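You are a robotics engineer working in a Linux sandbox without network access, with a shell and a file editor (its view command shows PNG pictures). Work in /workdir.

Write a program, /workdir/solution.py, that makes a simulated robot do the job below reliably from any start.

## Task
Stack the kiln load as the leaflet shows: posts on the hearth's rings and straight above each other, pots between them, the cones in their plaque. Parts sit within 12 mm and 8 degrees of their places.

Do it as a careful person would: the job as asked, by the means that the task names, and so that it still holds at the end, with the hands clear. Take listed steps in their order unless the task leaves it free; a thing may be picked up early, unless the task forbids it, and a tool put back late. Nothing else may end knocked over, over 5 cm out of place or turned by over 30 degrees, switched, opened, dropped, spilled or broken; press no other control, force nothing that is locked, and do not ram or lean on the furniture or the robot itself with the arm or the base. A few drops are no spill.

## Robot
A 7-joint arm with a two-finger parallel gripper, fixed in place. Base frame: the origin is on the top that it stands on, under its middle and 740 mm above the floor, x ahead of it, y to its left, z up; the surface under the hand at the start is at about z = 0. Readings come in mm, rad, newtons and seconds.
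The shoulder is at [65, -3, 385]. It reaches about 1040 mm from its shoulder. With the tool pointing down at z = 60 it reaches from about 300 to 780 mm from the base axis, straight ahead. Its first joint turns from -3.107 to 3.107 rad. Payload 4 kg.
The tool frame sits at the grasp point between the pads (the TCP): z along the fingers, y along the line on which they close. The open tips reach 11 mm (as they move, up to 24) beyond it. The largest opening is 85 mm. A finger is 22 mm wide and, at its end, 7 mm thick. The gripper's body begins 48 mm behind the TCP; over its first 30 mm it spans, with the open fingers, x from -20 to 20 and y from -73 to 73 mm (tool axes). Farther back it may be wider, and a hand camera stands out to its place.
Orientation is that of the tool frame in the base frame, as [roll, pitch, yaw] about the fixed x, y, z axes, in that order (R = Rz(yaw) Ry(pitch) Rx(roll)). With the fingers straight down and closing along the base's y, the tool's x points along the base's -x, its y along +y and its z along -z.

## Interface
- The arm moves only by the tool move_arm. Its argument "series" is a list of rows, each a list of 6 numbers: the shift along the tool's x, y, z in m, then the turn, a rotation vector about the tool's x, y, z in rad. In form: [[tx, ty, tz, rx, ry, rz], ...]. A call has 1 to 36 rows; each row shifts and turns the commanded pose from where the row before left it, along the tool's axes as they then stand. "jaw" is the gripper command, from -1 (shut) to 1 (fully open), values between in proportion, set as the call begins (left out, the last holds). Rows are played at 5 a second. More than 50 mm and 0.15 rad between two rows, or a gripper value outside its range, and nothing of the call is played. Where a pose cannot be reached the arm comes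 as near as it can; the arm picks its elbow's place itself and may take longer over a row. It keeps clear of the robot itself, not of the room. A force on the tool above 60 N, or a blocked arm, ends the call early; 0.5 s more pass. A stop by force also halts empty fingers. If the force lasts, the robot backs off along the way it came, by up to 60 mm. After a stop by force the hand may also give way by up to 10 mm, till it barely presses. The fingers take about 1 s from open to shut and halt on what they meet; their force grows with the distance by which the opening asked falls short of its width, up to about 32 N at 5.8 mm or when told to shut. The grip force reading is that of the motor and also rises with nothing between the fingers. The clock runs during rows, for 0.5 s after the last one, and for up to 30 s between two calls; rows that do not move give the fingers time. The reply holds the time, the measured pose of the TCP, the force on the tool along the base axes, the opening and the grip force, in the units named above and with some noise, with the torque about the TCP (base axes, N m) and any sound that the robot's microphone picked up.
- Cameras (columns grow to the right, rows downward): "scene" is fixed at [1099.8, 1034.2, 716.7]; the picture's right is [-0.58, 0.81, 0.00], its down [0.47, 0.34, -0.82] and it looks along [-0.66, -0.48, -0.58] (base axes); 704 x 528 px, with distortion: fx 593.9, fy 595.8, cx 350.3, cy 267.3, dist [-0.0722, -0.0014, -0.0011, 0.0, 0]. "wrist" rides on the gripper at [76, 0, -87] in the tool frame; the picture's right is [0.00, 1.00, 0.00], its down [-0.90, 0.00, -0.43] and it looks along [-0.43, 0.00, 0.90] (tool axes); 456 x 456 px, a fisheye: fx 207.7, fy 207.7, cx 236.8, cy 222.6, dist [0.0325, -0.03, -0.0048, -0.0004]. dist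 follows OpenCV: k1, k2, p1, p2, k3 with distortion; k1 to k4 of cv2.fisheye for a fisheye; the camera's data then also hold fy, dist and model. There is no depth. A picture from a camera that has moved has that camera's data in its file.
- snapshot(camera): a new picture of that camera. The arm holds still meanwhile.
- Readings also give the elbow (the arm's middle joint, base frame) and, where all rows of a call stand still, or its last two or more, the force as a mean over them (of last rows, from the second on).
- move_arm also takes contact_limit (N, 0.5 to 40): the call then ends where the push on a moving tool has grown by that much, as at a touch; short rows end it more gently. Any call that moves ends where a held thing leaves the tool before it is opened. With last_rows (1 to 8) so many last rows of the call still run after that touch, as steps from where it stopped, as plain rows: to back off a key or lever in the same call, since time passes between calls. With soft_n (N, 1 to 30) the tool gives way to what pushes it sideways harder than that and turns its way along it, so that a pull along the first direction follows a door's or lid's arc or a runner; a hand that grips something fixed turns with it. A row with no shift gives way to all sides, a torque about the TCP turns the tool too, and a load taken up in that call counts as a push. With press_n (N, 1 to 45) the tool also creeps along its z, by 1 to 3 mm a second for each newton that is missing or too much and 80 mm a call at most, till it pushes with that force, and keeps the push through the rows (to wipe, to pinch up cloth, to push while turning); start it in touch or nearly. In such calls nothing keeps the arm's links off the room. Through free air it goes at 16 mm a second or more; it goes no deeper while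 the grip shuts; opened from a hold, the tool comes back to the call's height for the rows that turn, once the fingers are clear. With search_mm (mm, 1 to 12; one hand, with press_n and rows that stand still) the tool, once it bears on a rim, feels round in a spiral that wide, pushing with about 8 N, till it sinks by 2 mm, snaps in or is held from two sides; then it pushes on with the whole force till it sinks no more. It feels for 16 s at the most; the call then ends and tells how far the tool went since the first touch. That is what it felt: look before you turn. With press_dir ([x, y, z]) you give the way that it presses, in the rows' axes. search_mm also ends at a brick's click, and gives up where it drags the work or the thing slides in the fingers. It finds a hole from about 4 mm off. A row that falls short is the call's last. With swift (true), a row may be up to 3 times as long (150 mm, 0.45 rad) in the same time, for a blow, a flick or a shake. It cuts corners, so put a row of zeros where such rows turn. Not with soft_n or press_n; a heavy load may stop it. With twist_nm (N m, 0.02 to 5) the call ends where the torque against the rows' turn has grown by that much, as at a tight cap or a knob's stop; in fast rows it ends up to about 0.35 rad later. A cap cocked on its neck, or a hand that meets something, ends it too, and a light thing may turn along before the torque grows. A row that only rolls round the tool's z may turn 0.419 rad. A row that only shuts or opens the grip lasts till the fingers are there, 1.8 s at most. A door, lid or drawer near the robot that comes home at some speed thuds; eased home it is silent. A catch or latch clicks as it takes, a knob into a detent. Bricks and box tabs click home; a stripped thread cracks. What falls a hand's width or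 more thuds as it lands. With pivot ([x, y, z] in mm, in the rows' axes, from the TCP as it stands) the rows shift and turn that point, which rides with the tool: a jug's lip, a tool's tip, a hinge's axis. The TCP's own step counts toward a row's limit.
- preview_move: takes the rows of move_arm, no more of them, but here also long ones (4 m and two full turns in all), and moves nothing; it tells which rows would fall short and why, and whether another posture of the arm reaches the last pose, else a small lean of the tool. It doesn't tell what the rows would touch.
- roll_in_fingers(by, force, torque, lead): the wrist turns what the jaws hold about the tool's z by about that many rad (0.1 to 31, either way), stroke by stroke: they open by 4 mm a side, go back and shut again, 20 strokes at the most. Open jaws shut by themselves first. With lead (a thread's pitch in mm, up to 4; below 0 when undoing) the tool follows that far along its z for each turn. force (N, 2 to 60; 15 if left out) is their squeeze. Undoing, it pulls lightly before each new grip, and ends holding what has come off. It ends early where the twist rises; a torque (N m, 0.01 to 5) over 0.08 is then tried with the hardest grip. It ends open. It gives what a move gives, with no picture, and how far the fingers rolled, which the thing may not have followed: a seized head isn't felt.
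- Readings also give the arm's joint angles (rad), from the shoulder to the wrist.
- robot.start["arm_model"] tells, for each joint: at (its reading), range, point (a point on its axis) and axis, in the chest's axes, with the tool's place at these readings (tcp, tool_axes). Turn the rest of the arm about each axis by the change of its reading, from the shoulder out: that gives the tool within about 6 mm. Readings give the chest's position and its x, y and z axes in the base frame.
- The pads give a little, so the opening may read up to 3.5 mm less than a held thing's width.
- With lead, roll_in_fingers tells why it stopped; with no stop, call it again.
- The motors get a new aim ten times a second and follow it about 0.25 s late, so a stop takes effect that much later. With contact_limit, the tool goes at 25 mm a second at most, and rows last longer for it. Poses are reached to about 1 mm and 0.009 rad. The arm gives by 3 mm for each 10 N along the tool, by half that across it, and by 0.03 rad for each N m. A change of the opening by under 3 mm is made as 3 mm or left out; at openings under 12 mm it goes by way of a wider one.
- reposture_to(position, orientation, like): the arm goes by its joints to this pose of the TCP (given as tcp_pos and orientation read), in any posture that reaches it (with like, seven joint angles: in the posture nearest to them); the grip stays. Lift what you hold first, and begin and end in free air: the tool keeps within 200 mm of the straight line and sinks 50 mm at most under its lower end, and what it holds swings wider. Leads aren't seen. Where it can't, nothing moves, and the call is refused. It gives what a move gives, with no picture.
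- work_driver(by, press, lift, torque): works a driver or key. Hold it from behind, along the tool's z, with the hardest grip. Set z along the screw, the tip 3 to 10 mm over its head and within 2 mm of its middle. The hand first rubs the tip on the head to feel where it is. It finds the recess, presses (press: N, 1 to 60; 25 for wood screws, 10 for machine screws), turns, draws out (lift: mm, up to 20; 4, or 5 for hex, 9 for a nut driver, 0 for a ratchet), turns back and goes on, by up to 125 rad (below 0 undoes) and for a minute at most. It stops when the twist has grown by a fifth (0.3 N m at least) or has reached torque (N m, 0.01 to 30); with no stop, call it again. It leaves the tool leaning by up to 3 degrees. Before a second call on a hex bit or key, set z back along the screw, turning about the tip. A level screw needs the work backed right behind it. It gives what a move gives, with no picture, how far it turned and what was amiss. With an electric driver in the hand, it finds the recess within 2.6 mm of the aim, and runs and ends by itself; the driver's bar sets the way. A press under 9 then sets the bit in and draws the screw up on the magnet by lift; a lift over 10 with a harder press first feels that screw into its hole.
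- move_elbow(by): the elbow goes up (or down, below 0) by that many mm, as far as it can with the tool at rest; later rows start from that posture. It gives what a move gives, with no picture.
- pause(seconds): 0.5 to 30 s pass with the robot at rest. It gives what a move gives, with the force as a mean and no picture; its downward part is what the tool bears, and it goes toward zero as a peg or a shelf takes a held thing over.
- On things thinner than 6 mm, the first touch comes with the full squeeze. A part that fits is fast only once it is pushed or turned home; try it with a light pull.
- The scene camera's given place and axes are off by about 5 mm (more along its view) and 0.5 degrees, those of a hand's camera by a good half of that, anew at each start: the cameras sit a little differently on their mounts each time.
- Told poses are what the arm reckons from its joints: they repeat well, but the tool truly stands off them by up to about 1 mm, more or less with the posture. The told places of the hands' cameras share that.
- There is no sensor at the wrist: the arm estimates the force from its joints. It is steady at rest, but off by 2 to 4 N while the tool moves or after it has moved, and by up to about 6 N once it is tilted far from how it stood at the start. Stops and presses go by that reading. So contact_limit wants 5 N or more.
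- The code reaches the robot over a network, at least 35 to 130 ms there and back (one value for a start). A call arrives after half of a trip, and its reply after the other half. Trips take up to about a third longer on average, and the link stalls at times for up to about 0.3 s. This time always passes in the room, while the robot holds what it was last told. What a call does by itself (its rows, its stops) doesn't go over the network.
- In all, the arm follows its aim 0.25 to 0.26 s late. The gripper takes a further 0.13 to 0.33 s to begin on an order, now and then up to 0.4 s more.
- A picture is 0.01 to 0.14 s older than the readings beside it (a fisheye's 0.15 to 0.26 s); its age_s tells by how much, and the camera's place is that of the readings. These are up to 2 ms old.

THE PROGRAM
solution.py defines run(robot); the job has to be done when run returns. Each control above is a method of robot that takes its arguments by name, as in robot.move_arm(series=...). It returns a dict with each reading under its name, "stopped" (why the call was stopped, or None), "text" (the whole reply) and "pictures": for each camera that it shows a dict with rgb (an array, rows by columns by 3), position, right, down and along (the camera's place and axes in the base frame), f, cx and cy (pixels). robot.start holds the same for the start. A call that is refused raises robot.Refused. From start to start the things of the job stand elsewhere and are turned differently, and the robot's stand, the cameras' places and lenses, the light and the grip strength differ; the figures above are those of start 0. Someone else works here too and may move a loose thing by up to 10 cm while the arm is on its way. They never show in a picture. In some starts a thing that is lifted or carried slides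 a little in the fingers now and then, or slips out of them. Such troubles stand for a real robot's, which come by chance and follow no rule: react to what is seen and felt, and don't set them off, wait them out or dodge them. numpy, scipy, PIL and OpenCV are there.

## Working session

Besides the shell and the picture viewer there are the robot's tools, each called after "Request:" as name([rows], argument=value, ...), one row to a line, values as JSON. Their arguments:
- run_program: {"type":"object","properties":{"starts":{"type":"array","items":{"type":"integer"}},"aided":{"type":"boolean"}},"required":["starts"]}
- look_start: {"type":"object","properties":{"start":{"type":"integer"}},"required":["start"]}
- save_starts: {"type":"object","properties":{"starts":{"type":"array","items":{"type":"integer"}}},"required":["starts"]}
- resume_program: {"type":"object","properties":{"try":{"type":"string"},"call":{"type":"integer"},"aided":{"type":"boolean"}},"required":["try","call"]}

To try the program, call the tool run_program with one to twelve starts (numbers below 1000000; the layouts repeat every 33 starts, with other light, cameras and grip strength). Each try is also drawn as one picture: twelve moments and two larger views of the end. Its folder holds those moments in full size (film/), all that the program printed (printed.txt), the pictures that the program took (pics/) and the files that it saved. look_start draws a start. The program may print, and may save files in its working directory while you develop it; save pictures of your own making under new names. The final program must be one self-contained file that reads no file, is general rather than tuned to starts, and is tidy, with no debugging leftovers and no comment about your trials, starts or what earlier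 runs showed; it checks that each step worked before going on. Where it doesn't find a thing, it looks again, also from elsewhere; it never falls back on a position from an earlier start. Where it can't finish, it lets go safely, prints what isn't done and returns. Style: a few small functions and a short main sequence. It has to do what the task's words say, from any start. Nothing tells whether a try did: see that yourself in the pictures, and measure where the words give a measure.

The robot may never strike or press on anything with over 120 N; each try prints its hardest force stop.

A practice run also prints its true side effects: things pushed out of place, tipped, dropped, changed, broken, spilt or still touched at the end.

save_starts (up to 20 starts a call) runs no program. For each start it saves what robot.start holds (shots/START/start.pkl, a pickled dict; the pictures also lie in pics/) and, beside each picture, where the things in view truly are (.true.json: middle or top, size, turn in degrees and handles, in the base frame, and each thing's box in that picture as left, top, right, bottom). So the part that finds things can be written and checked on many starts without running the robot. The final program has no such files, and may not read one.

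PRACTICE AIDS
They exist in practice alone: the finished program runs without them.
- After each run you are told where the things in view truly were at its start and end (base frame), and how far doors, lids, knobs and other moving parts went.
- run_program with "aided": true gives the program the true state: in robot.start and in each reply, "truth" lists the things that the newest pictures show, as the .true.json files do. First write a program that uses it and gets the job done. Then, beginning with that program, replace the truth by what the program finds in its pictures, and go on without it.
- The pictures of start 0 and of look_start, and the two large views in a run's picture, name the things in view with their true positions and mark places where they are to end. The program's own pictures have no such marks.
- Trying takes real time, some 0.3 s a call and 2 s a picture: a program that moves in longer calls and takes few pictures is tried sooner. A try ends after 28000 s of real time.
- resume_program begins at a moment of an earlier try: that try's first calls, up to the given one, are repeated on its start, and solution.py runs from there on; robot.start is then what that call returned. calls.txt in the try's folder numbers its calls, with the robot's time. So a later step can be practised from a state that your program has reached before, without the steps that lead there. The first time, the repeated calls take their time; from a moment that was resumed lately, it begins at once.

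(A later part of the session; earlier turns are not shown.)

```bash
cd /workdir && cat src/a_geom.py src/b_parts.py src/d_arm.py
```

```text
"""Stacks the kiln load as the leaflet shows. Lengths are in mm; poses are 4 x 4 matrices in the base frame."""
from contextlib import suppress
from copy import copy
from dataclasses import dataclass
from itertools import product

import cv2
import numpy as np
from numpy.linalg import inv, norm
from scipy.spatial.transform import Rotation


# ---------------------------------------------------------------- poses

def shift(x=0.0, y=0.0, z=0.0):
    pose = np.eye(4)
    pose[:3, 3] = x, y, z
    return pose


def spin(vector):
    pose = np.eye(4)
    pose[:3, :3] = cv2.Rodrigues(np.array(vector, float))[0]
    return pose


def turn(axis, degrees):
    return spin(np.eye(3)["xyz".index(axis)] * np.radians(degrees))


def turned(pose, rotation):
    """The pose turned on the spot, about the base's axes."""
    return shift(*pose[:3, 3]) @ rotation @ shift(*-pose[:3, 3]) @ pose


def ring_of_shifts(radius):
    return [shift(*apply(turn("z", yaw), (radius, 0, 0))) for yaw in range(0, 360, 60)]


def rotvec(pose):
    return Rotation.from_matrix(pose[:3, :3]).as_rotvec()


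def apply(pose, points):
    return np.asarray(points, float) @ pose[:3, :3].T + pose[:3, 3]


def unit(vectors):
    return vectors / (norm(vectors, axis=-1, keepdims=True) + 1e-12)


def aim(heading, tilt=0.0, roll=0.0):
    """The tool pointing down, its fingers tipped by tilt toward the heading, where its camera is."""
    return turn("z", heading) @ turn("y", -tilt) @ turn("x", 180) @ turn("z", roll)


def bearing(vector):
    return np.degrees(np.arctan2(vector[1], vector[0]))


def lean(pose):
    return np.degrees(np.arccos(np.clip(pose[2, 2], -1, 1)))


def apart(a, b):
    """How far two poses differ; a degree counts as 1.5 mm."""
    return max(norm(a[:3, 3] - b[:3, 3]), 1.5 * np.degrees(norm(rotvec(inv(a) @ b))))

# ---------------------------------------------------------------- the parts

BOARD = 12.0            # top of the board that the parts stand on
BOARD_TINT = 0.23, -0.21


def lathe(*profile, sides=32, start=0.0):
    """Rings of corners, from the bottom up, for a profile of (radius, height)."""
    angles = np.radians(start + np.arange(sides) * 360 / sides)
    return np.array([np.c_[r * np.cos(angles), r * np.sin(angles), np.full(sides, z)] for r, z in profile])


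def box(length, width, height):
    return lathe((0.5 ** 0.5, 0), (0.5 ** 0.5, 1), sides=4, start=45) * [length, width, height]


@dataclass(eq=False)
class Kind:
    """A part's shape, with its origin under its middle and its front toward +y."""
    name: str
    count: int
    rings: np.ndarray
    tint: tuple             # log(red / green), log(blue / green)
    repeat: float = 0.0     # the turn after which it looks the same; 0 if it is round
    mouth: float = 0.0      # a pot's inner radius
    marks: tuple = ()       # circles on its top
    leans: float = 0.0      # its tilt when it rests on an edge
    lies: float = 0.0       # its tilt when it has fallen over

    @property
    def height(self):
        return self.rings[-1, 0, 2]

    @property
    def radius(self):
        return norm(self.rings[..., :2], axis=-1).max()

    @property
    def rim(self):
        return lathe((self.mouth, self.height))[0] if self.mouth else self.rings[-1]

    @property
    def flip(self):
        return shift(z=self.height) @ turn("x", 180)

    def fallen(self):
        """A block that looks from above as the part does when it lies with its top toward -y."""
        side = np.c_[self.rings[..., 0].max(1), self.height / 2 - self.rings[:, 0, 2], np.zeros(len(self.rings))]
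        edge = np.r_[side, side[::-1] * [-1, 1, 1]]
        return Kind(self.name, self.count, np.array([edge, edge + [0, 0, -self.rings[..., 1].min()]]), self.tint, 360)


POST_PLACES = [apply(turn("z", angle), (66.5, 0, 0)) for angle in (-90, 30, 150)]
SOCKETS = [(x, 0, 0) for x in (35.7, 0, -35.7)]
CONE_SHAPE = lathe((11.7, 0), (11.7, 16), (3, 60), sides=3, start=90)

HEARTH = Kind("hearth", 1, lathe((103.5, 0), (103.5, 36), sides=6), (0.05, -0.13), 120,
              marks=[lathe((17, 36))[0] + place for place in POST_PLACES])
LEAFLET = Kind("leaflet", 1, box(420, 2, 297), (0.03, -0.06))
TALL = Kind("tall post", 3, lathe((13, 0), (13, 60)), (0.25, -0.38), lies=90)
SHORT = Kind("short post", 3, lathe((13, 0), (13, 40)), (0.09, -0.08), lies=90)
CUP = Kind("cup", 3, lathe((16.7, 0), (19.4, 6), (22.2, 14), (23.8, 24), (24, 35), (23.7, 46)), (-0.18, 0.23),
           mouth=20, leans=30, lies=85)
DISH = Kind("dish", 3, lathe((16.5, 0), (19.7, 4), (23.1, 10), (24.5, 18), (24.7, 28)), (0.73, -0.16),
            mouth=21, leans=35, lies=80)
VASE = Kind("vase", 2, lathe((13.5, 0), (18, 6), (21.7, 14), (22.3, 22), (21.5, 30), (18.2, 38), (13.6, 46),
                             (12.4, 54), (12.7, 62)), (-0.18, -0.2), mouth=9, lies=95)
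SHELF = Kind("shelf", 2, lathe((87.5, 0), (87.5, 8), sides=64), (0.19, -0.34), leans=20)
PLAQUE = Kind("plaque", 1, box(108, 34, 16), (0.05, -0.1), 180,
              marks=[lathe((12.5, 16))[0] + socket for socket in SOCKETS])
YELLOW = Kind("yellow cone", 1, CONE_SHAPE, (0.16, -0.75), 120)
ORANGE = Kind("orange cone", 1, CONE_SHAPE, (0.5, -0.65), 120)
PURPLE = Kind("purple cone", 1, CONE_SHAPE, (0.26, 0.33), 120)
CONES = [YELLOW, ORANGE, PURPLE]
PARTS = [SHELF, CUP, DISH, VASE, *CONES, PLAQUE, TALL, SHORT]


@dataclass(eq=False)
class Thing:
    kind: Kind
    pose: np.ndarray

    @property
    def middle(self):
        return apply(self.pose, (0, 0, self.kind.height / 2))

    @property
    def corners(self):
        return apply(self.pose, self.kind.rings.reshape(-1, 3))

    @property
    def top(self):
        return self.corners[:, 2].max()

    @property
    def upright(self):
        return lean(self.pose) < 6

    @property
    def fallen(self):
        return lean(self.pose) > 60

    @property
    def inverted(self):
        return lean(self.pose) > 135

    def under(self, points, margin=0.0):
        """Whether the points lie over or under the thing."""
        return self.distance(points * [1, 1, 0] + self.middle * [0, 0, 1]) < margin

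    def distance(self, points):
        """How far the points are outside the thing."""
        local, rings, half = apply(inv(self.pose), points), self.kind.rings, self.kind.height / 2
        if rings.shape[1] in (4, 6):
            sides = (rings[0] + np.roll(rings[0], 1, 0))[:, :2] / 2
            across = (local[..., :2] @ unit(sides).T - norm(sides, axis=1)).max(-1)
        else:
            radius = np.interp(local[..., 2], rings[:, 0, 2], norm(rings[:, 0, :2], axis=1))
            across = np.hypot(local[..., 0], local[..., 1]) - radius
        along = np.abs(local[..., 2] - half) - half
        return np.hypot(np.maximum(across, 0), np.maximum(along, 0)) + np.minimum(np.maximum(across, along), 0)


def fixture(rings, pose):
    return Thing(Kind("fixture", 1, rings, (0, 0)), pose)


ROBOT_STAND = [fixture(box(220, 354, 36), shift(13, 40, 65)), fixture(lathe((29, 0), (29, 1200)), shift(-50, 173, 0)),
               fixture(lathe((55, 0), (55, 440)), shift(60, 0, 0))]
TABLE = fixture(box(4000, 4000, 100), shift(z=-100))


def ware_board(hearth):
    """The board that carries the hearth, and its two blocks for the shelves."""
    return [fixture(box(880, 330, BOARD), hearth @ shift(0, 50, -BOARD)),
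            *(fixture(box(70, 70, 40), hearth @ shift(x, -20, 0)) for x in (-350, 350))]


def back_wall(hearth):
    """The wall behind the bench, as far out as its lamp stands."""
    return fixture(box(3000, 100, 1500), hearth @ shift(0, -560, -BOARD))


def kiln_load(hearth):
    """The leaflet's steps: each part at its place."""
    def layer(post, pot, level):
        posts = [(post, x, y, level) for x, y, _ in POST_PLACES]
        pots = [(pot, -0.79 * x, -0.79 * y, level) for x, y, _ in POST_PLACES]
        return posts + pots + [(SHELF, 0, 0, level + post.height)]

    places = layer(TALL, CUP, 36) + layer(SHORT, DISH, 104)
    places += [(VASE, 44.5, -27.5, 152), (VASE, -44.5, -27.5, 152), (PLAQUE, 0, 43, 152)]
    places += [(cone, x, 43, 162) for cone, (x, _, _) in zip(CONES, SOCKETS)]
    return [Thing(kind, hearth @ shift(*place)) for kind, *place in places]


# ---------------------------------------------------------------- the hand

def tip_reach(opening):
    """How far the finger tips stand out beyond the TCP."""
    return np.sqrt(57.2 ** 2 - (opening / 2 - 5.3) ** 2) - 33.1


def hand_balls(opening):
    """The hand and wrist as balls (x, y, z, radius) in the tool frame."""
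    y, z = opening / 2, tip_reach(opening)
    corner = (55 + y / 5, -77 - y / 4)
    rods = [((y + 3.5, z - 3.5), (y + 3.5, z - 34), 7.5, 3.7), ((y + 8, z - 42), (y + 25, z - 51), 6, 7.5),
            ((y + 7.5, z - 44), (13, -77), 13, 6.5), ((y + 25, z - 51), corner, 6, 8), (corner, (30, -86), 6, 10)]
    balls = [(x, side * b, c, radius) for start, end, half, radius in rods for b, c in np.linspace(start, end, 5)
             for x in (-half, 0, half) for side in (1, -1)]
    balls += [(a, b, -73, 15) for a, b in product((-18, 18), (-14, 0, 14))] + [(0, b, -92, 30) for b in (-14, 14)]
    balls += [(0, 0, c, 39) for c in range(-115, -320, -24)]
    balls += [(58, b, -158, 21) for b in (-24, 0, 24)] + [(82, 0, -99, 21), (-48, 0, -102, 22)]
    return np.array(balls)



# ---------------------------------------------------------------- the arm

class Trouble(Exception):
    """A step did not work out."""


def through(poses, step):
    """Poses a row apart on straight lines through the given ones, without the first."""
    found = []
    for a, b in zip(poses, poses[1:]):
        way, about = b[:3, 3] - a[:3, 3], rotvec(b @ inv(a))
        count = int(max(norm(way), norm(about) / 0.003) / step) + 1
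        found += [shift(*part * way) @ turned(a, spin(part * about)) for part in np.arange(1, count + 1) / count]
    return found


class Arm:
    """Moves the arm, and relates its joint angles to the tool's pose."""

    def __init__(self, robot):
        self.robot, self.reading, model = robot, robot.start, robot.start["arm_model"]
        points = np.add([*model["point"], model["tcp"]], robot.start["chest position"])
        self.shoulder, self.lengths = np.r_[points[0, :2], points[1, 2]], norm(np.diff(points[1::2], axis=0), axis=1)
        self.limits = np.array(model["range"])
        self.limits[0, 1] = 1.83        # beyond this the upper arm meets the pole on its stand
        self.pose, self.shut = self.measured, False

    @property
    def measured(self):
        orientation = Rotation.from_euler("xyz", self.reading["orientation"])
        return shift(*self.reading["tcp_pos"]) @ spin(orientation.as_rotvec())

    @property
    def joints(self):
        return np.array(self.reading["joint angles"])

    @property
    def width(self):
        return self.reading["gripper_width"]

    @property
    def holding(self):
        return self.shut and self.width > 4

    def slack(self, joints):
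        return np.minimum(joints - self.limits[:, 0], self.limits[:, 1] - joints).min(-1)

    def forward(self, joints):
        """The tool's poses, the elbow's and the wrist's places for rows of joint angles."""
        upper = Rotation.from_euler("ZYZ", joints[:, :3] * [1, 1, -1])
        fore = upper * Rotation.from_rotvec(joints[:, 3:4] * [0, 1, 0])
        hand = fore * Rotation.from_euler("ZYZ", joints[:, 4:] * [-1, 1, -1] + [0, 0, np.pi])
        links = [link.apply([0, 0, length]) for link, length in zip((upper, fore, hand), self.lengths)]
        elbow, wrist, tool = self.shoulder + np.cumsum(links, axis=0)
        poses = np.tile(np.eye(4), (len(joints), 1, 1))
        poses[:, :3, :3], poses[:, :3, 3] = hand.as_matrix(), tool
        return poses, elbow, wrist

    def postures(self, poses, twist=0.0):
        """Joint angles for tool poses: the elbow up but away from the pole, the fifth joint near twist."""
        a, b, c = self.lengths
        x, y, z = (wrist := poses[:, :3, 3] - c * poses[:, :3, 2] - self.shoulder).T
        elbow = np.arccos(np.clip((x * x + y * y + z * z - a * a - b * b) / (2 * a * b), -1, 1))
        pitch = np.arctan2(np.hypot(x, y), z) - np.arctan2(b * np.sin(elbow), a + b * np.cos(elbow))
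        swivel = Rotation.from_rotvec(unit(wrist) * 1.6 * np.maximum(np.arctan2(y, x) - 1.66, 0)[:, None])
        arm = np.c_[np.arctan2(y, x), pitch, 0 * x]
        upper = swivel * Rotation.from_euler("ZYZ", arm)
        arm = np.where(swivel.magnitude()[:, None] > 0, upper.as_euler("ZYZ") * [1, 1, -1], arm)
        fore = upper * Rotation.from_rotvec(elbow[:, None] * [0, 1, 0])
        fifth, sixth, seventh = (fore.inv() * Rotation.from_matrix(poses[:, :3, :3])).as_euler("ZYZ").T
        flip = np.cos(fifth + twist) < 0
        fifth, seventh = (np.angle(np.exp(1j * (np.pi * flip - angle))) for angle in (fifth, seventh - np.pi))
        return np.c_[arm, elbow, fifth, np.where(flip, -sixth, sixth), seventh]

    def play(self, poses, opening=None, **options):
        """Runs through the poses and comes to rest; tells why it was stopped, if it was."""
        steps = [inv(a) @ b for a, b in zip([self.pose] + poses, poses)]
        rows = [np.r_[step[:3, 3] / 1000, rotvec(step)].tolist() for step in steps] + [[0.0] * 6] * (1 + bool(poses))
        if opening is not None:
            options["jaw"], self.shut = min(opening / 42.5 - 1, 1.0), opening == 0
        for first in range(0, len(rows), 36):
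            self.reading = self.robot.move_arm(series=rows[first:first + 36], **options)
            if self.reading["stopped"]:
                self.pose = self.measured
                return self.reading["stopped"]
        self.pose = ([self.pose] + poses)[-1]

    def confirm(self, stopped):
        """Raises Trouble unless the arm got there. Near full stretch it needs a moment to settle."""
        if not stopped and apart(self.pose, self.measured) > 3:
            stopped = self.play([self.pose] * 3)
        if stopped or apart(self.pose, self.measured) > 8:
            self.pose = self.measured
            raise Trouble(stopped or "the arm fell short")

    def go(self, *goals, step=40.0, **options):
        """Goes straight through the goals."""
        self.confirm(self.play(through([self.pose, *goals], step), **options))

    def feel_down(self, goal):
        """Goes slowly to the goal; tells whether it met something on the way."""
        return bool(self.play(through([self.pose, goal], 1.5), contact_limit=6))

    def swing(self, posture):
        """Goes straight by the joints to the posture, in short stretches."""
        count = int(np.abs(posture - self.joints)[:6].max() / 0.7) + 1
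        for joints in np.linspace(self.joints, posture, count + 1)[1:]:
            pose = self.forward(joints[None])[0][0]
            angles = Rotation.from_matrix(pose[:3, :3]).as_euler("xyz")
            try:
                self.reading = self.robot.reposture_to(position=pose[:3, 3].tolist(), orientation=angles.tolist(),
                                                       like=joints.tolist())
                self.pose = pose
                self.confirm(self.reading["stopped"])
            except self.robot.Refused:
                say('   REFUSED hop', joints)  # DEV
                self.go(*self.forward(np.linspace(self.joints, joints, 9)[1:])[0])

    def get_ready(self):
        """Rises, turns the elbow away from the wall, draws in clear of the pole, and takes the usual posture."""
        with suppress(Trouble):
            self.go(shift(z=max(280 - self.pose[2, 3], 0)) @ self.pose)
        if self.joints[0] < 0.5:
            self.swing(np.r_[0.6, self.joints[1:]])
        ready = turn("z", min(bearing(self.pose[:3, 3]), 60)) @ shift(480, 0, 390) @ aim(0)
        self.go(shift(*(ready - self.pose)[:3, 3]) @ self.pose)
        self.swing(self.postures(ready[None])[0])
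```

```bash
cd /workdir && cat src/e_plan.py src/rec.py src/devsay.py dev.py tmp/replay_cmp.py
```

```text
# ---------------------------------------------------------------- planning

CARRY_LEVEL = BOARD + VASE.height       # nothing that stands loose on the board is higher
ABOVE = 30.0                            # a part is felt down from this high, as it may have slid in the fingers
DROOPING = shift(x=65) @ turn("y", -35) @ shift(x=-87.5)        # a shelf that has slid out to the finger tips
# Grips: the part's width, the height on it, and how far the finger tips go beyond that.
GRIPS = {TALL: [(26, 46, 16)], SHORT: [(26, 28, 14)], CUP: [(48, 34, 14)], DISH: [(49, 22, 13)],
         VASE: [(44, 22, 12), (25, 56, 8)], PLAQUE: [(34, 11, 7)], **dict.fromkeys(CONES, [(17.5, 15, 5.3)])}


@dataclass
class Hold:
    """The tool's pose in a part's frame as the fingers close and once it hangs in them, and the fingers' widths."""
    closing: np.ndarray
    carrying: np.ndarray
    width: float
    opening: float
    release: float
    cost: float = 0.0


def sloped(degrees):
    """A shelf resting on its far side with the gripped side raised, which keeps the knuckles off the board."""
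    return shift(x=-70) @ turn("y", -degrees) @ shift(x=70)


def holds(thing):
    """The ways to grip a part. A shelf is pinched by its rim; on posts less deeply, if the pots leave no room."""
    kind, found = thing.kind, []
    if kind is SHELF:
        for roll in (90, -90):
            level = shift(85.5, 0, 4) @ aim(180, 90, roll)
            on_block = [Hold(shift(81, 0, 6) @ aim(180, tilt, roll), level, 8, 70 - tilt / 2, 42) for tilt in (62, 55)]
            on_posts = [Hold(sloped(3) @ shift(less) @ level, shift(less) @ level, 8, 36, 42, 200 * less)
                        for less in (0, 5, 10, 15)]
            found += on_block if thing.top < 100 else on_posts
    else:
        tilts = (45, 60, 75) + ((90, 115, 135, -65, -90, -115) if thing.fallen else (0, 15, -15, 30, -30))
        tilts, nearer_base = ((120, 135, 150, 180, -135, -150), 8) if thing.inverted else (tilts, 0)
        for (width, height, beyond), tilt, heading in product(GRIPS[kind], tilts, (0, 180) if kind in CONES else (0,)):
            overlap = min(beyond, 6) if abs(tilt) > 40 else beyond
            pinch = shift(0, 2.9 * (kind in CONES), height - nearer_base)
            tool = pinch @ aim(heading, tilt) @ shift(z=overlap - tip_reach(width))
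            found.append(Hold(tool, tool, width, width + 16, width + 12))
    return found


def way_out(grasp):
    """The open hand draws back from a part, then rises to where its camera sees it well."""
    near = grasp @ shift(z=-40)
    return [near, shift(z=45) @ near]


def gaps(poses, balls, obstacles):
    """The gap between the balls and each obstacle (first axis) at each of the tool's poses; 99 if it is wide."""
    points = (poses[..., :3, :3] @ balls[:, :3].T + poses[..., :3, 3:]).swapaxes(-1, -2)
    low, high = (pick(points.reshape(-1, 3) + sign * 65, axis=0) for pick, sign in ((np.min, -1), (np.max, 1)))
    found = np.full((len(obstacles), *poses.shape[:-2]), 99.0)
    for i, obstacle in enumerate(obstacles):
        if (obstacle.corners.max(0) > low).all() and (obstacle.corners.min(0) < high).all():
            found[i] = (obstacle.distance(points) - balls[:, 3]).min(-1)
    return found


def forearm_free(arm, postures, obstacles):
    """Whether the forearm is clear of the obstacles in each of the postures."""
    axis = np.linspace(*arm.forward(postures)[1:], 9)
    high = [obstacle for obstacle in obstacles if obstacle.top > axis[..., 2].min() - 55]
    return np.all([obstacle.distance(axis).min(0) > 55 for obstacle in high], axis=0)


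def grasp_costs(arm, grasps, opening, obstacles, slide=np.eye(4)):
    """How awkward each grasp is, for the joints and for what stands round it; infinite if it won't do."""
    lifts = np.array([shift(z=rise) @ slide for rise in (3, 25, 50)])
    ways = np.array([[grasp, grasp @ shift(z=-20), *way_out(grasp), *(lifts @ grasp)] for grasp in grasps])
    postures = arm.postures(ways.reshape(-1, 4, 4))
    slack = (arm.slack(postures) * forearm_free(arm, postures, obstacles)).reshape(len(grasps), -1).min(1)
    costs, usable = np.full(len(grasps), np.inf), slack > 0.1
    if usable.any():
        room = gaps(ways[usable], hand_balls(opening), obstacles).min(-1)
        costs[usable] = np.where(room.min(0) > 0.5, (np.maximum(14 - room, 0) ** 2).sum(0), np.inf)
    return costs + 150 * np.maximum(0.6 - slack, 0) + 25 * (1 + grasps[:, 2, 2])


def load_balls(opening, kind=None, carrying=None):
    """The hand and the part that it carries, with room for that to slide."""
    corners = kind.rings[:, ::max(1, kind.rings.shape[1] // 16)].reshape(-1, 3) if kind else []
    if kind is SHELF:
        corners = np.r_[corners, apply(DROOPING, corners)]
    corners = apply(inv(carrying), corners) if kind else []
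    return np.array([*hand_balls(opening), *((*corner, 0 if kind is SHELF else 10) for corner in corners)])


def steeper(pose, tilt):
    """The pose with the fingers no more than tilt from straight down."""
    excess = max(0, 180 - lean(pose) - tilt)
    return turned(pose, spin(unit(np.cross(pose[:3, 2], (0, 0, -1))) * np.radians(excess)))


def clear_over(arm, stops, twists, balls, obstacles):
    """Raises three tool poses till the joints' straight ways between them are free. Gives their postures, or None."""
    shares = np.maximum(1 - np.abs(np.linspace(0, 2, 25)[:, None] - [0, 1, 2]), 0)
    ceiling = max(420, stops[:, 2, 3].max())
    while stops[:, 2, 3].max() <= ceiling:
        postures = arm.postures(stops, twists)
        poses, free = arm.forward(shares @ postures)[0], forearm_free(arm, shares @ postures, obstacles)
        lowest = (poses[:, 2, :3] @ balls[:, :3].T - balls[:, 3]).min(1) + poses[:, 2, 3]
        tight = (lowest < CARRY_LEVEL + 12) | (gaps(poses, balls, obstacles).min(0) < 20) | ~free
        if not tight.any():
            return postures if arm.slack(postures).min() > 0.08 else None
        stops[:, 2, 3] += 12 * shares[tight].max(0)
    return None


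def route(arm, twist, start, goal, balls, obstacles):
    """A way over everything: the pose to rise to, and the postures that lead on to above the goal; or None."""
    first, usual = arm.postures(start[None], twist)[0], arm.postures(goal[None])[0]
    lasts = [last for last in (usual, arm.postures(goal[None], usual[4] + np.pi)[0]) if abs(last[4]) < 2.3]
    for last, tilt in product(sorted(lasts, key=lambda last: norm(last - first)), (90, 45, 0)):
        middle = steeper(arm.forward((first + last)[None] / 2)[0][0], tilt)
        middle[:3, 3] = (start + goal)[:3, 3] / 2
        stops = np.array([start, middle, goal])
        postures = clear_over(arm, stops, np.linspace(first[4], last[4], 3), balls, obstacles)
        if postures is not None:
            return stops[0], postures
    return None


def draw_out(thing):
    """The shift that brings a part out from under the robot's stand, if it reaches under it."""
    plate, slide = ROBOT_STAND[0], np.zeros(3)
    while plate.under(thing.corners + slide, 10).any():
        slide[:2] += 5 * unit((thing.middle - plate.middle)[:2])
    return shift(*slide)


def lift_off(thing, grasp):
    return [shift(z=rise) @ draw_out(thing) @ grasp for rise in (3, 60 if thing.kind is SHELF else 25)]


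@dataclass
class Move:
    """A part, how it is held, the tool's poses for taking it and letting it go, and the pose that it then has."""
    thing: Thing
    hold: Hold
    grasp: np.ndarray
    release: np.ndarray
    goal: np.ndarray


def rehearse(arm, move, scenery):
    """Whether there are ways to the part, and with it to its place."""
    thing, hold, others = move.thing, move.hold, [each for each in scenery if each is not move.thing]
    open_hand = load_balls(max(arm.width, hold.opening))
    fetch = route(arm, arm.joints[4], arm.pose, way_out(move.grasp)[-1], open_hand, scenery)
    return fetch and route(arm, fetch[1][-1, 4], lift_off(thing, move.grasp)[-1], shift(z=ABOVE) @ move.release,
                           load_balls(hold.width, thing.kind, hold.carrying), others)


def plan_move(arm, things, place, scenery, skip=0):
    """The least awkward move that brings one of the things to the place, or None; the best few may be skipped."""
    kind, options = place.kind, []
    step, slope = (3, sloped(4)) if kind is SHELF else (kind.repeat or 15, np.eye(4))
    turns = np.array([turn("z", yaw) for yaw in np.arange(0, 360, step)])
    sides = np.r_[turns, kind.flip @ turns] if kind in (TALL, SHORT) else turns
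    for thing, hold in ((thing, hold) for thing in things for hold in holds(thing)):
        others = [each for each in scenery if each is not thing]
        grasps, releases = thing.pose @ sides @ hold.closing, place.pose @ turns @ slope @ hold.carrying
        first, last = arm.postures(grasps)[:, 6:], arm.postures(releases)[:, 6]
        costs = hold.cost + 2 * (np.abs(first - arm.joints[6]) + np.abs(last - first))
        costs += grasp_costs(arm, grasps, hold.opening, others, draw_out(thing))[:, None]
        if np.isfinite(costs).any():
            costs += grasp_costs(arm, releases, hold.release, others)
        options += [(costs[i, j], Move(thing, hold, grasps[i], releases[j], place.pose @ turns[j]))
                    for i, j in np.argwhere(costs < np.inf)]
    options.sort(key=lambda option: option[0])
    ranks = np.unique(np.geomspace(1, len(options), 40).astype(int)) - 1 if options else []
    say('   options', len(options), [round(o[0]) for o in options[:3]])  # DEV
    return next((options[rank][1] for rank in np.roll(ranks, -skip) if rehearse(arm, options[rank][1], scenery)), None)


# ---- development recorder
import pickle as _pk, time as _time
_LOG = open('log.txt', 'w')
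def say(*a): print(*a, file=_LOG, flush=True)
class Recorder:
    def __init__(s, robot):
        s.robot, s.start, s.Refused, s.file = robot, robot.start, robot.Refused, open('calls.pkl', 'wb')
        s.count = -1
        s.keep('start', {}, robot.start)
    def keep(s, name, kw, r):
        s.count += 1
        _pk.dump((name, kw, {**r, 'pictures': {c: {k: v for k, v in p.items() if k != 'rgb'} for c, p in r.get('pictures', {}).items()}}), s.file); s.file.flush()
    def __getattr__(s, name):
        def call(**kw):
            r = getattr(s.robot, name)(**kw); s.keep(name, kw, r); return r
        return call

KEYS = {0: 1099.8, 2: 771.2, 3: 475.3, 4: 651.5, 5: 905.9, 6: 828.0, 7: 463.7, 8: 329.6, 9: 666.7, 10: 394.0, 11: 486.2, 12: 559.9, 13: 440.2, 14: 93.0, 15: 823.4, 16: 322.5, 17: 475.7, 18: 747.1, 19: 708.4, 20: 108.9, 21: 422.6, 22: 267.7, 23: 779.5, 24: 408.5, 25: 1069.0, 26: 545.3, 27: 95.4, 28: 263.3, 29: 551.8, 30: 436.1, 31: -80.3, 32: 587.8, 34: 479.2}
SCHEDULE = {}
_seen = {}
def DROP(bench, move, when):
    n = {v: k for k, v in KEYS.items()}.get(round(float(bench.robot.start['pictures']['scene']['position'][0]), 1))
    key = move.thing.kind.name, when
    _seen[key] = _seen.get(key, 0) + 1
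    how = SCHEDULE.get(n, {}).get((*key, _seen[key]))
    if not how: return
    arm = bench.arm; say('DROP', n, key, how)
    if 'off' in how: move.release = shift(*how['off']) @ move.release; return
    if 'down' in how: arm.go(shift(z=how['down']) @ move.release)
    arm.go(shift(*how.get('by', (0, 0, 0))) @ arm.pose)
    arm.go(arm.pose @ turn('y', how.get('tilt', 0)), step=20)
    arm.go(opening=move.hold.opening); arm.go(shift(z=60) @ arm.pose); arm.go(opening=0)
_run = run
def run(robot):
    try: _run(robot)
    except Exception:
        import traceback; say(traceback.format_exc()); print('CRASH')

_state = {}
_init, _play, _pick = Bench.__init__, Arm.play, pick_up
def _init2(s, robot): _init(s, robot); _state['bench'] = s
def pick_up(bench, move): _state['move'] = move; return _pick(bench, move)
def _play2(s, poses, opening=None, **k):
    b, m = _state['bench'], _state.get('move')
    obs = b.scenery(m.thing if m else None)
    g = gaps(np.array([s.pose] + poses), hand_balls(s.width if not opening else opening), obs).min(1)
    if g.min() < 2: say('   GAP', round(g.min(), 1), obs[g.argmin()].kind.name, 'with', m and m.thing.kind.name, 'call', b.robot.count + 1)
    return _play(s, poses, opening, **k)
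Bench.__init__, Arm.play = _init2, _play2

def say(*a): pass
def DROP(bench, move, when): pass
from kiln import *
import lib,json,pickle,time
from lib import save
np.set_printoptions(precision=2,suppress=True,linewidth=200)
ALL=[0]+list(range(2,33))+[34]
def tool_of(pic):
    t=shift(*pic['position']); t[:3,:3]=np.transpose([pic['right'],pic['down'],pic['along']])
    m=shift(76,0,-87); m[:3,:3]=np.transpose([[0,1,0],unit(np.array([-.9,0,-.43])),unit(np.array([-.43,0,.9]))])
    return t@inv(m)
def mkview(pic,cam=None,opening=85):
    v=View(pic,cam or Camera(),tool_of(pic),opening); v.rgb=pic['rgb']; return v
def pv(run,n,cam=None,opening=85): return mkview(lib.loadpic(f'runs/{run}/pics/{n:03d}_wrist.png'),cam,opening)
def draw(v,things,s=2,mask=True,gamma=1):
    im=cv2.resize(v.rgb,None,fx=s,fy=s,interpolation=cv2.INTER_CUBIC); im=(255*(im/255.)**gamma).astype(np.uint8)
    if mask:
        cs,_=cv2.findContours(cv2.resize((v.clear>.5).astype(np.uint8),None,fx=s,fy=s),cv2.RETR_LIST,cv2.CHAIN_APPROX_NONE); cv2.drawContours(im,cs,-1,(255,0,255))
    for t in things:
        for p in outline(t,v)[1]: cv2.circle(im,[int(round(x)) for x in (p+.5)*s-.5],1 if s>1.5 else 0,(0,255,255),-1)
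    return im
def crop(v,things,n=200,pad=1.3,gamma=1):
    px=v.project(apply(things[0].pose,things[0].kind.rings.reshape(-1,3))); m=(px.max(0)+px.min(0))/2; s=n/np.ptp(px,axis=0).max()/pad
    im=cv2.warpAffine(v.rgb,np.array([[s,0,n/2-s*m[0]],[0,s,n/2-s*m[1]]]),(n,n),flags=cv2.INTER_CUBIC); im=(255*(im/255.)**gamma).astype(np.uint8)
    for t in things:
        for p in outline(t,v)[1]: cv2.circle(im,[int(round(x)) for x in (p-m)*s+n/2],0 if n<250 else 1,(0,255,255),-1)
    return im
def sheet(name,ims,cols):
    H=max(i.shape[0] for i in ims);W=max(i.shape[1] for i in ims)
    ims=[cv2.copyMakeBorder(i,0,H-i.shape[0],0,W-i.shape[1],0) for i in ims]
    while len(ims)%cols: ims.append(ims[0]*0)
    save(name,np.vstack([np.hstack(ims[i:i+cols]) for i in range(0,len(ims),cols)]))
def text(im,t): cv2.putText(im,str(t),(3,13),0,.45,(0,0,0),3); cv2.putText(im,str(t),(3,13),0,.45,(255,255,0),1); return im
import glob,os
def calls(run):
    f=open(f'/workdir/runs/{run}/calls.pkl','rb'); out=[]; files=sorted(glob.glob(f'/workdir/runs/{run}/pics/*.png'),key=lambda p:int(os.path.basename(p).split('_')[0]))
    while 1:
        try: out.append(pickle.load(f))
        except EOFError: break
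    for name,kw,r in out:
        for c,p in r['pictures'].items():
            k=next(x for x in files if x.endswith(c+'.png')); files.remove(k); p['rgb']=cv2.imread(k)[:,:,::-1].copy(); p['file']=os.path.basename(k)
    return out
def rpose(r):
    p=shift(*r['tcp_pos']); p[:3,:3]=Rotation.from_euler('xyz',r['orientation']).as_matrix(); return p
def wviews(cs,cam):
    vs=[]
    for n,kw,r0 in cs:
        if 'tcp_pos' in r0: r=r0
        if 'wrist' in r0['pictures']:
            p=r0['pictures']['wrist']; v=View(p,cam,rpose(r),r['gripper_width']); v.rgb=p['rgb']; v.file=p['file']; v.reading=r; vs.append(v)
    return vs
NAMES={'tall kiln post':TALL,'short kiln post':SHORT,'sake cup':CUP,'sauce dish':DISH,'round kiln shelf':SHELF,'bud vase':VASE}
def true_things(s): return [(NAMES[t['name']],np.array(t['centre']),t['tilt']) for t in lib.truth(s)]
def setup(run,n=5):
    cs=calls(run); cam=Camera(); vs=wviews(cs,cam); v=mkview(cs[0][2]['pictures']['scene']); res=[]
    H=find_hearth(v); H.pose=max((H.pose@turn('z',k) for k in (0,120,240)),key=lambda p:p[:2,1]@(p[:2,3]-[60,0]))
    adjust([H],vs[:n],freedom(HEARTH),camera_freedom=np.array([3,3,3,.006,.006,.006]),reaches=(12,10,8,6,4,3,2,2))
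    g=apply(H.pose,[(x,y,0) for x in range(-420,421,20) for y in range(-100,200,20)])
    cam.cast=np.median(np.vstack([sample(v.tints,v.project(g))[v.shows(v.project(g))] for v in vs[:n]]),0)-BOARD_TINT
    return cs,vs,H,v
def wire(im,v,t,s,col=(0,255,255)):
    R=t.kind.rings; L=[np.r_[r,r[:1]] for r in R]+[R[:,i] for i in range(0,R.shape[1],max(1,R.shape[1]//4))]
    for l in L:
        P=np.vstack([np.linspace(a,b,12) for a,b in zip(l,l[1:])]); cv2.polylines(im,[((v.project(apply(t.pose,P))+.5)*s).astype(np.int32)],0,col)
    return im
class Replay:
    class Refused(Exception): pass
    def __init__(s,run): s.cs=calls(run); s.start=s.cs[0][2]; s.count=0
    def __getattr__(s,name):
        def call(**kw):
            s.count+=1
            while s.cs[s.count][0]!=name: s.count+=1
            return s.cs[s.count][2]
        return call
import sys,warnings,io,contextlib; warnings.filterwarnings('ignore')
from dev import *
import kiln
for run in sys.argv[1:]:
    old=[l.rstrip('\n') for l in open(f'runs/{run}/log.txt') if l.startswith(('   refit','STEP','   from'))]; new=[]
    class Stop(Exception): pass
    def say(*a):
        l=' '.join(map(str,a))
        if l.startswith(('   refit','STEP','   from')):
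            new.append(l)
            if l!=old[len(new)-1]: print(run,'DIFF at',len(new),'\n ',old[len(new)-1],'\n ',l); raise Stop
    kiln.say=say; kiln.DROP=lambda *a:0
    b=Bench(Replay(run))
    try: b.get_bearings(); build(b); print(run,'same',len(new),len(old),flush=True)
    except Stop: pass
```

```bash
cd /workdir && ls runs | grep 036; grep -n -E "guess cup|found cup|TROUBLE|STEP" runs/036_start0/log.txt | tail -70; cat runs/036_start0/printed.txt; cat tmp/rec_shallow.py
```

```text
032_start2036
036_start0
036_start10
036_start13
036_start15
036_start2
036_start29
036_start3
036_start4
15:      guess cup standing [661.36 488.1   35.  ] 0 0.89
16:      guess cup standing [667.  367.7  35. ] 0 0.89
17:      guess cup standing [737.11 254.21  23.  ] 0 0.8
18:   found cup [661.36 488.1   35.  ] 0 0.89
19:   found cup [667.  367.7  35. ] 0 0.89
20:   found cup [737.11 254.21  23.  ] 0 0.8
59:      guess cup standing [661.34 488.37  35.  ] 0 0.89
60:      guess cup standing [666.92 367.7   35.  ] 0 0.89
61:      guess cup standing [745.08 248.58  22.85] 170 0.85
62:   found cup [666.92 367.7   35.  ] 0 0.89
63:   found cup [661.34 488.37  35.  ] 0 0.89
64:   found cup [745.08 248.58  22.85] 170 0.85
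95:STEP tall post [448.68 333.17  48.  ] 0 3 3
107:STEP tall post [506.11 433.02  48.  ] 0 2 2
119:STEP tall post [390.92 432.83  48.  ] 0 1 1
131:STEP cup [448.48 452.21  48.  ] 0 3 2
143:STEP cup [403.11 373.33  48.  ] 0 2 1
155:STEP cup [494.11 373.48  48.  ] 0 1 0
190:TROUBLE no cup was found that can be brought to its place 109
207:      guess cup standing [742.86 251.    23.06] 174 0.82
208:   found cup [742.86 251.    23.06] 174 0.82
233:STEP cup [494.11 373.48  48.  ] 0 1 0
268:TROUBLE no cup was found that can be brought to its place 125
284:      guess cup standing [743.55 250.18  22.6 ] 173 0.84
285:   found cup [743.55 250.18  22.6 ] 173 0.84
310:STEP cup [494.11 373.48  48.  ] 0 1 0
345:TROUBLE no cup was found that can be brought to its place 141
363:      guess cup standing [743.31 250.38  22.97] 173 0.84
364:   found cup [743.31 250.38  22.97] 173 0.84
389:STEP cup [494.11 373.48  48.  ] 0 1 0
424:TROUBLE no cup was found that can be brought to its place 157
442:      guess cup standing [737.5  254.55  23.  ] 0 0.82
443:   found cup [737.5  254.55  23.  ] 0 0.82
469:STEP cup [494.11 373.48  48.  ] 0 1 1
481:STEP shelf [448.57 399.67 108.  ] 0 1 1
497:STEP shelf [448.57 399.67 108.  ] 1 1 1
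509:STEP short post [448.68 333.17 116.  ] 0 3 3
522:STEP short post [506.11 433.02 116.  ] 0 2 2
535:STEP short post [390.92 432.83 116.  ] 0 1 1
548:STEP dish [448.48 452.21 116.  ] 0 3 3
561:STEP dish [403.11 373.33 116.  ] 0 2 2
574:STEP dish [494.11 373.48 116.  ] 0 1 1
587:STEP shelf [448.57 399.67 156.  ] 0 1 1
602:TROUBLE the shelf did not come to stand 389
668:STEP short post [506.11 433.02 116.  ] 3 3 1
683:STEP dish [448.48 452.21 116.  ] 2 2 2
689:TROUBLE a short post has moved 448
751:STEP dish [448.48 452.21 116.  ] 2 2 2
765:STEP dish [494.11 373.48 116.  ] 1 1 1
778:STEP shelf [448.57 399.67 156.  ] 0 0 0
780:TROUBLE no shelf was found that can be brought to its place 520
830:STEP shelf [448.57 399.67 156.  ] 0 0 0
832:TROUBLE no shelf was found that can be brought to its place 555
882:STEP shelf [448.57 399.67 156.  ] 0 0 0
884:TROUBLE no shelf was found that can be brought to its place 591
934:STEP shelf [448.57 399.67 156.  ] 0 0 0
936:TROUBLE no shelf was found that can be brought to its place 627
986:STEP shelf [448.57 399.67 156.  ] 0 0 0
988:TROUBLE no shelf was found that can be brought to its place 663
Looking again: no cup was found that can be brought to its place.
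Looking again: no cup was found that can be brought to its place.
Looking again: no cup was found that can be brought to its place.
Looking again: no cup was found that can be brought to its place.
Looking again: the shelf did not come to stand.
Looking again: a short post has moved.
Looking again: no shelf was found that can be brought to its place.
Looking again: no shelf was found that can be brought to its place.
Looking again: no shelf was found that can be brought to its place.
Looking again: no shelf was found that can be brought to its place.
Looking again: no shelf was found that can be brought to its place.
Not in place: shelf, vase, vase, plaque, yellow cone, orange cone, purple cone.


SHALLOW = {0: (10, 21), 2: (14, 18), 3: (18, 14), 4: (21, 10), 13: (20, 20), 15: (16, 16), 29: (22, 22), 10: (12, 23)}
class Enough(Exception): pass
def truth(bench, tag):
    for t in bench.robot.snapshot(camera='scene').get('truth', []):
        if abs(t['centre'][2] - bench.undone()[0].middle[2]) < 400 and t['centre'][2] > 60 and (tag == 'end' or 'shelf' in t['name']):
            say('   TRUE', tag, t['name'], (apply(inv(bench.hearth.pose), t['centre'])).round(), t['tilt'])
def DROP(bench, move, when):
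    n = {v: k for k, v in KEYS.items()}.get(round(float(bench.robot.start['pictures']['scene']['position'][0]), 1))
    arm = bench.arm
    if move.thing.kind is not SHELF or when != 'carried': return
    level = int(move.goal[2, 3] > 130)
    if level in _seen:
        say('   AGAIN width', arm.width, 'cost', move.hold.cost); truth(bench, 'again'); return
    _seen[level] = s = SHALLOW[n][level]; top = arm.pose
    lower(arm, SHELF, move.release); arm.go(opening=42)
    arm.go(move.goal @ sloped(3) @ shift(s) @ move.hold.carrying); arm.play([], opening=0)
    say('   SHALLOW', s, 'shut', arm.width)
    arm.go(shift(z=25) @ arm.pose, step=15); say('   up 25', arm.width)
    arm.go(top); arm.play([arm.pose] * 5); say('   up', arm.pose[2, 3], arm.width, arm.reading['grip_force']); truth(bench, 'held')
_choose = choose_move
def choose_move(bench, skip):
    if len(bench.undone()) <= 6: truth(bench, 'end'); raise Enough
    return _choose(bench, skip)
_run2 = _run
def run(robot):
    try: _run2(robot)
    except Enough: print('enough')
    except Exception:
        import traceback; say(traceback.format_exc()); print('CRASH')
```

```bash
cd /workdir && grep -h -E "guess .* standing" runs/0[23]*/log.txt | awk '{ lean=$(NF-1); if (lean>12) print }' | sed 's/\[.*\]//' | awk '{print $2, $(NF-1), $NF}' | sort | awk '$2>100' | sort -k3 -n | tail -60; echo; grep -l -E "found (cup|dish|vase) .*\] 1[4-8][0-9] " runs/0[23]*/log.txt
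```

```text
cup 169 0.4
dish 166 0.4
cup 168 0.41
dish 155 0.41
dish 173 0.41
dish 177 0.41
dish 155 0.43
cup 168 0.46
cup 178 0.49
cup 178 0.5
cup 174 0.82
cup 173 0.84
cup 173 0.84
cup 170 0.85

runs/036_start0/log.txt
```

```bash
cd /workdir && cat tmp/v026.py; ls runs | grep -E "^026|^028|^029|^031"; grep -h -E "found .*\] ([1-5][0-9]) " runs/0[23]*/log.txt | awk '{print $2,$3, $(NF-1), $NF}' | sort | uniq -c | sort -k5 -n | head -40
```

```text
import warnings,re; warnings.filterwarnings('ignore')
from dev import *
import kiln
run='026_start2016'; L=open(f'runs/{run}/log.txt').read().split('\n')
n=[float(x) for x in re.findall(r'-?\d+\.?\d*(?:e-?\d+)?',next(l for l in L if l.startswith('hearth')))]
k=next(i for i,l in enumerate(L) if '180.0' in l and 'refit' in l); i=int(L[k-1].split()[1])
cs=calls(run); cam=Camera(); cam.offset=shift(*n[4:7])@spin(np.array(n[7:10])/1000); cam.cast=np.array(n[10:12])
r=next(cs[j][2] for j in range(i,0,-1) if 'tcp_pos' in cs[j][2]); p=cs[i][2]['pictures']['wrist']; v=View(p,cam,rpose(r),r['gripper_width']); v.rgb=p['rgb']
T=Thing(CUP,shift(730.34,266.28,0)); print(match(best_fit(CUP,[T.pose],[v],freedom(CUP)),[v])); print(refit(T,[v]),lean(T.pose))
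ims=[crop(v,[T],330,2)]
for s in ('2050','2051'):
    f=sorted(glob.glob(f'runs/033_start{s}/pics/*wrist.png'),key=lambda p:int(os.path.basename(p).split('_')[0]))[-2]
    ims.append(cv2.resize(cv2.imread(f)[:,:,::-1],(456,456)))
sheet('a',ims,3)
026_start2016
028_start14
028_start2011
028_start2027
031_start3009
031_start3018
      1 shelf [563.5 22 0.44
      1 shelf [565.17 23 0.47
      1 shelf [565.3 23 0.48
      1 shelf [565.39 23 0.48
      1 shelf [566.1 23 0.49
      1 shelf [566.17 23 0.49
      1 shelf [178.66 20 0.55
      2 shelf [178.46 20 0.57
      1 shelf [270.84 14 0.74
      1 shelf [271.24 13 0.75
      1 shelf [271.25 13 0.75
      1 shelf [271.32 13 0.75
      1 shelf [271.33 13 0.75
      1 shelf [271.37 13 0.75
      1 dish [126.08 38 0.76
      1 dish [127.6 30 0.76
      1 shelf [271.82 13 0.76
      1 dish [184.38 41 0.77
      1 dish [ 30 0.78
      1 dish [ 31 0.79
      1 shelf [271.59 13 0.79
      2 shelf [271.06 14 0.79
      1 dish [ 26 0.8
      1 dish [ 27 0.8
      1 dish [ 28 0.8
      1 shelf [271.1 14 0.8
      1 shelf [271.24 14 0.8
      1 shelf [271.61 13 0.8
      1 shelf [271.95 13 0.8
      1 dish [125.97 36 0.81
      1 dish [126.75 36 0.81
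      1 dish [182.13 46 0.81
      1 cup [626.7 14 0.82
      1 cup [658.7 27 0.82
      1 dish [132.92 32 0.82
      1 dish [134.08 32 0.82
      1 dish [185.1 40 0.82
      2 cup [656.78 31 0.82
      1 dish [126.33 37 0.83
      1 dish [126.82 39 0.83
```

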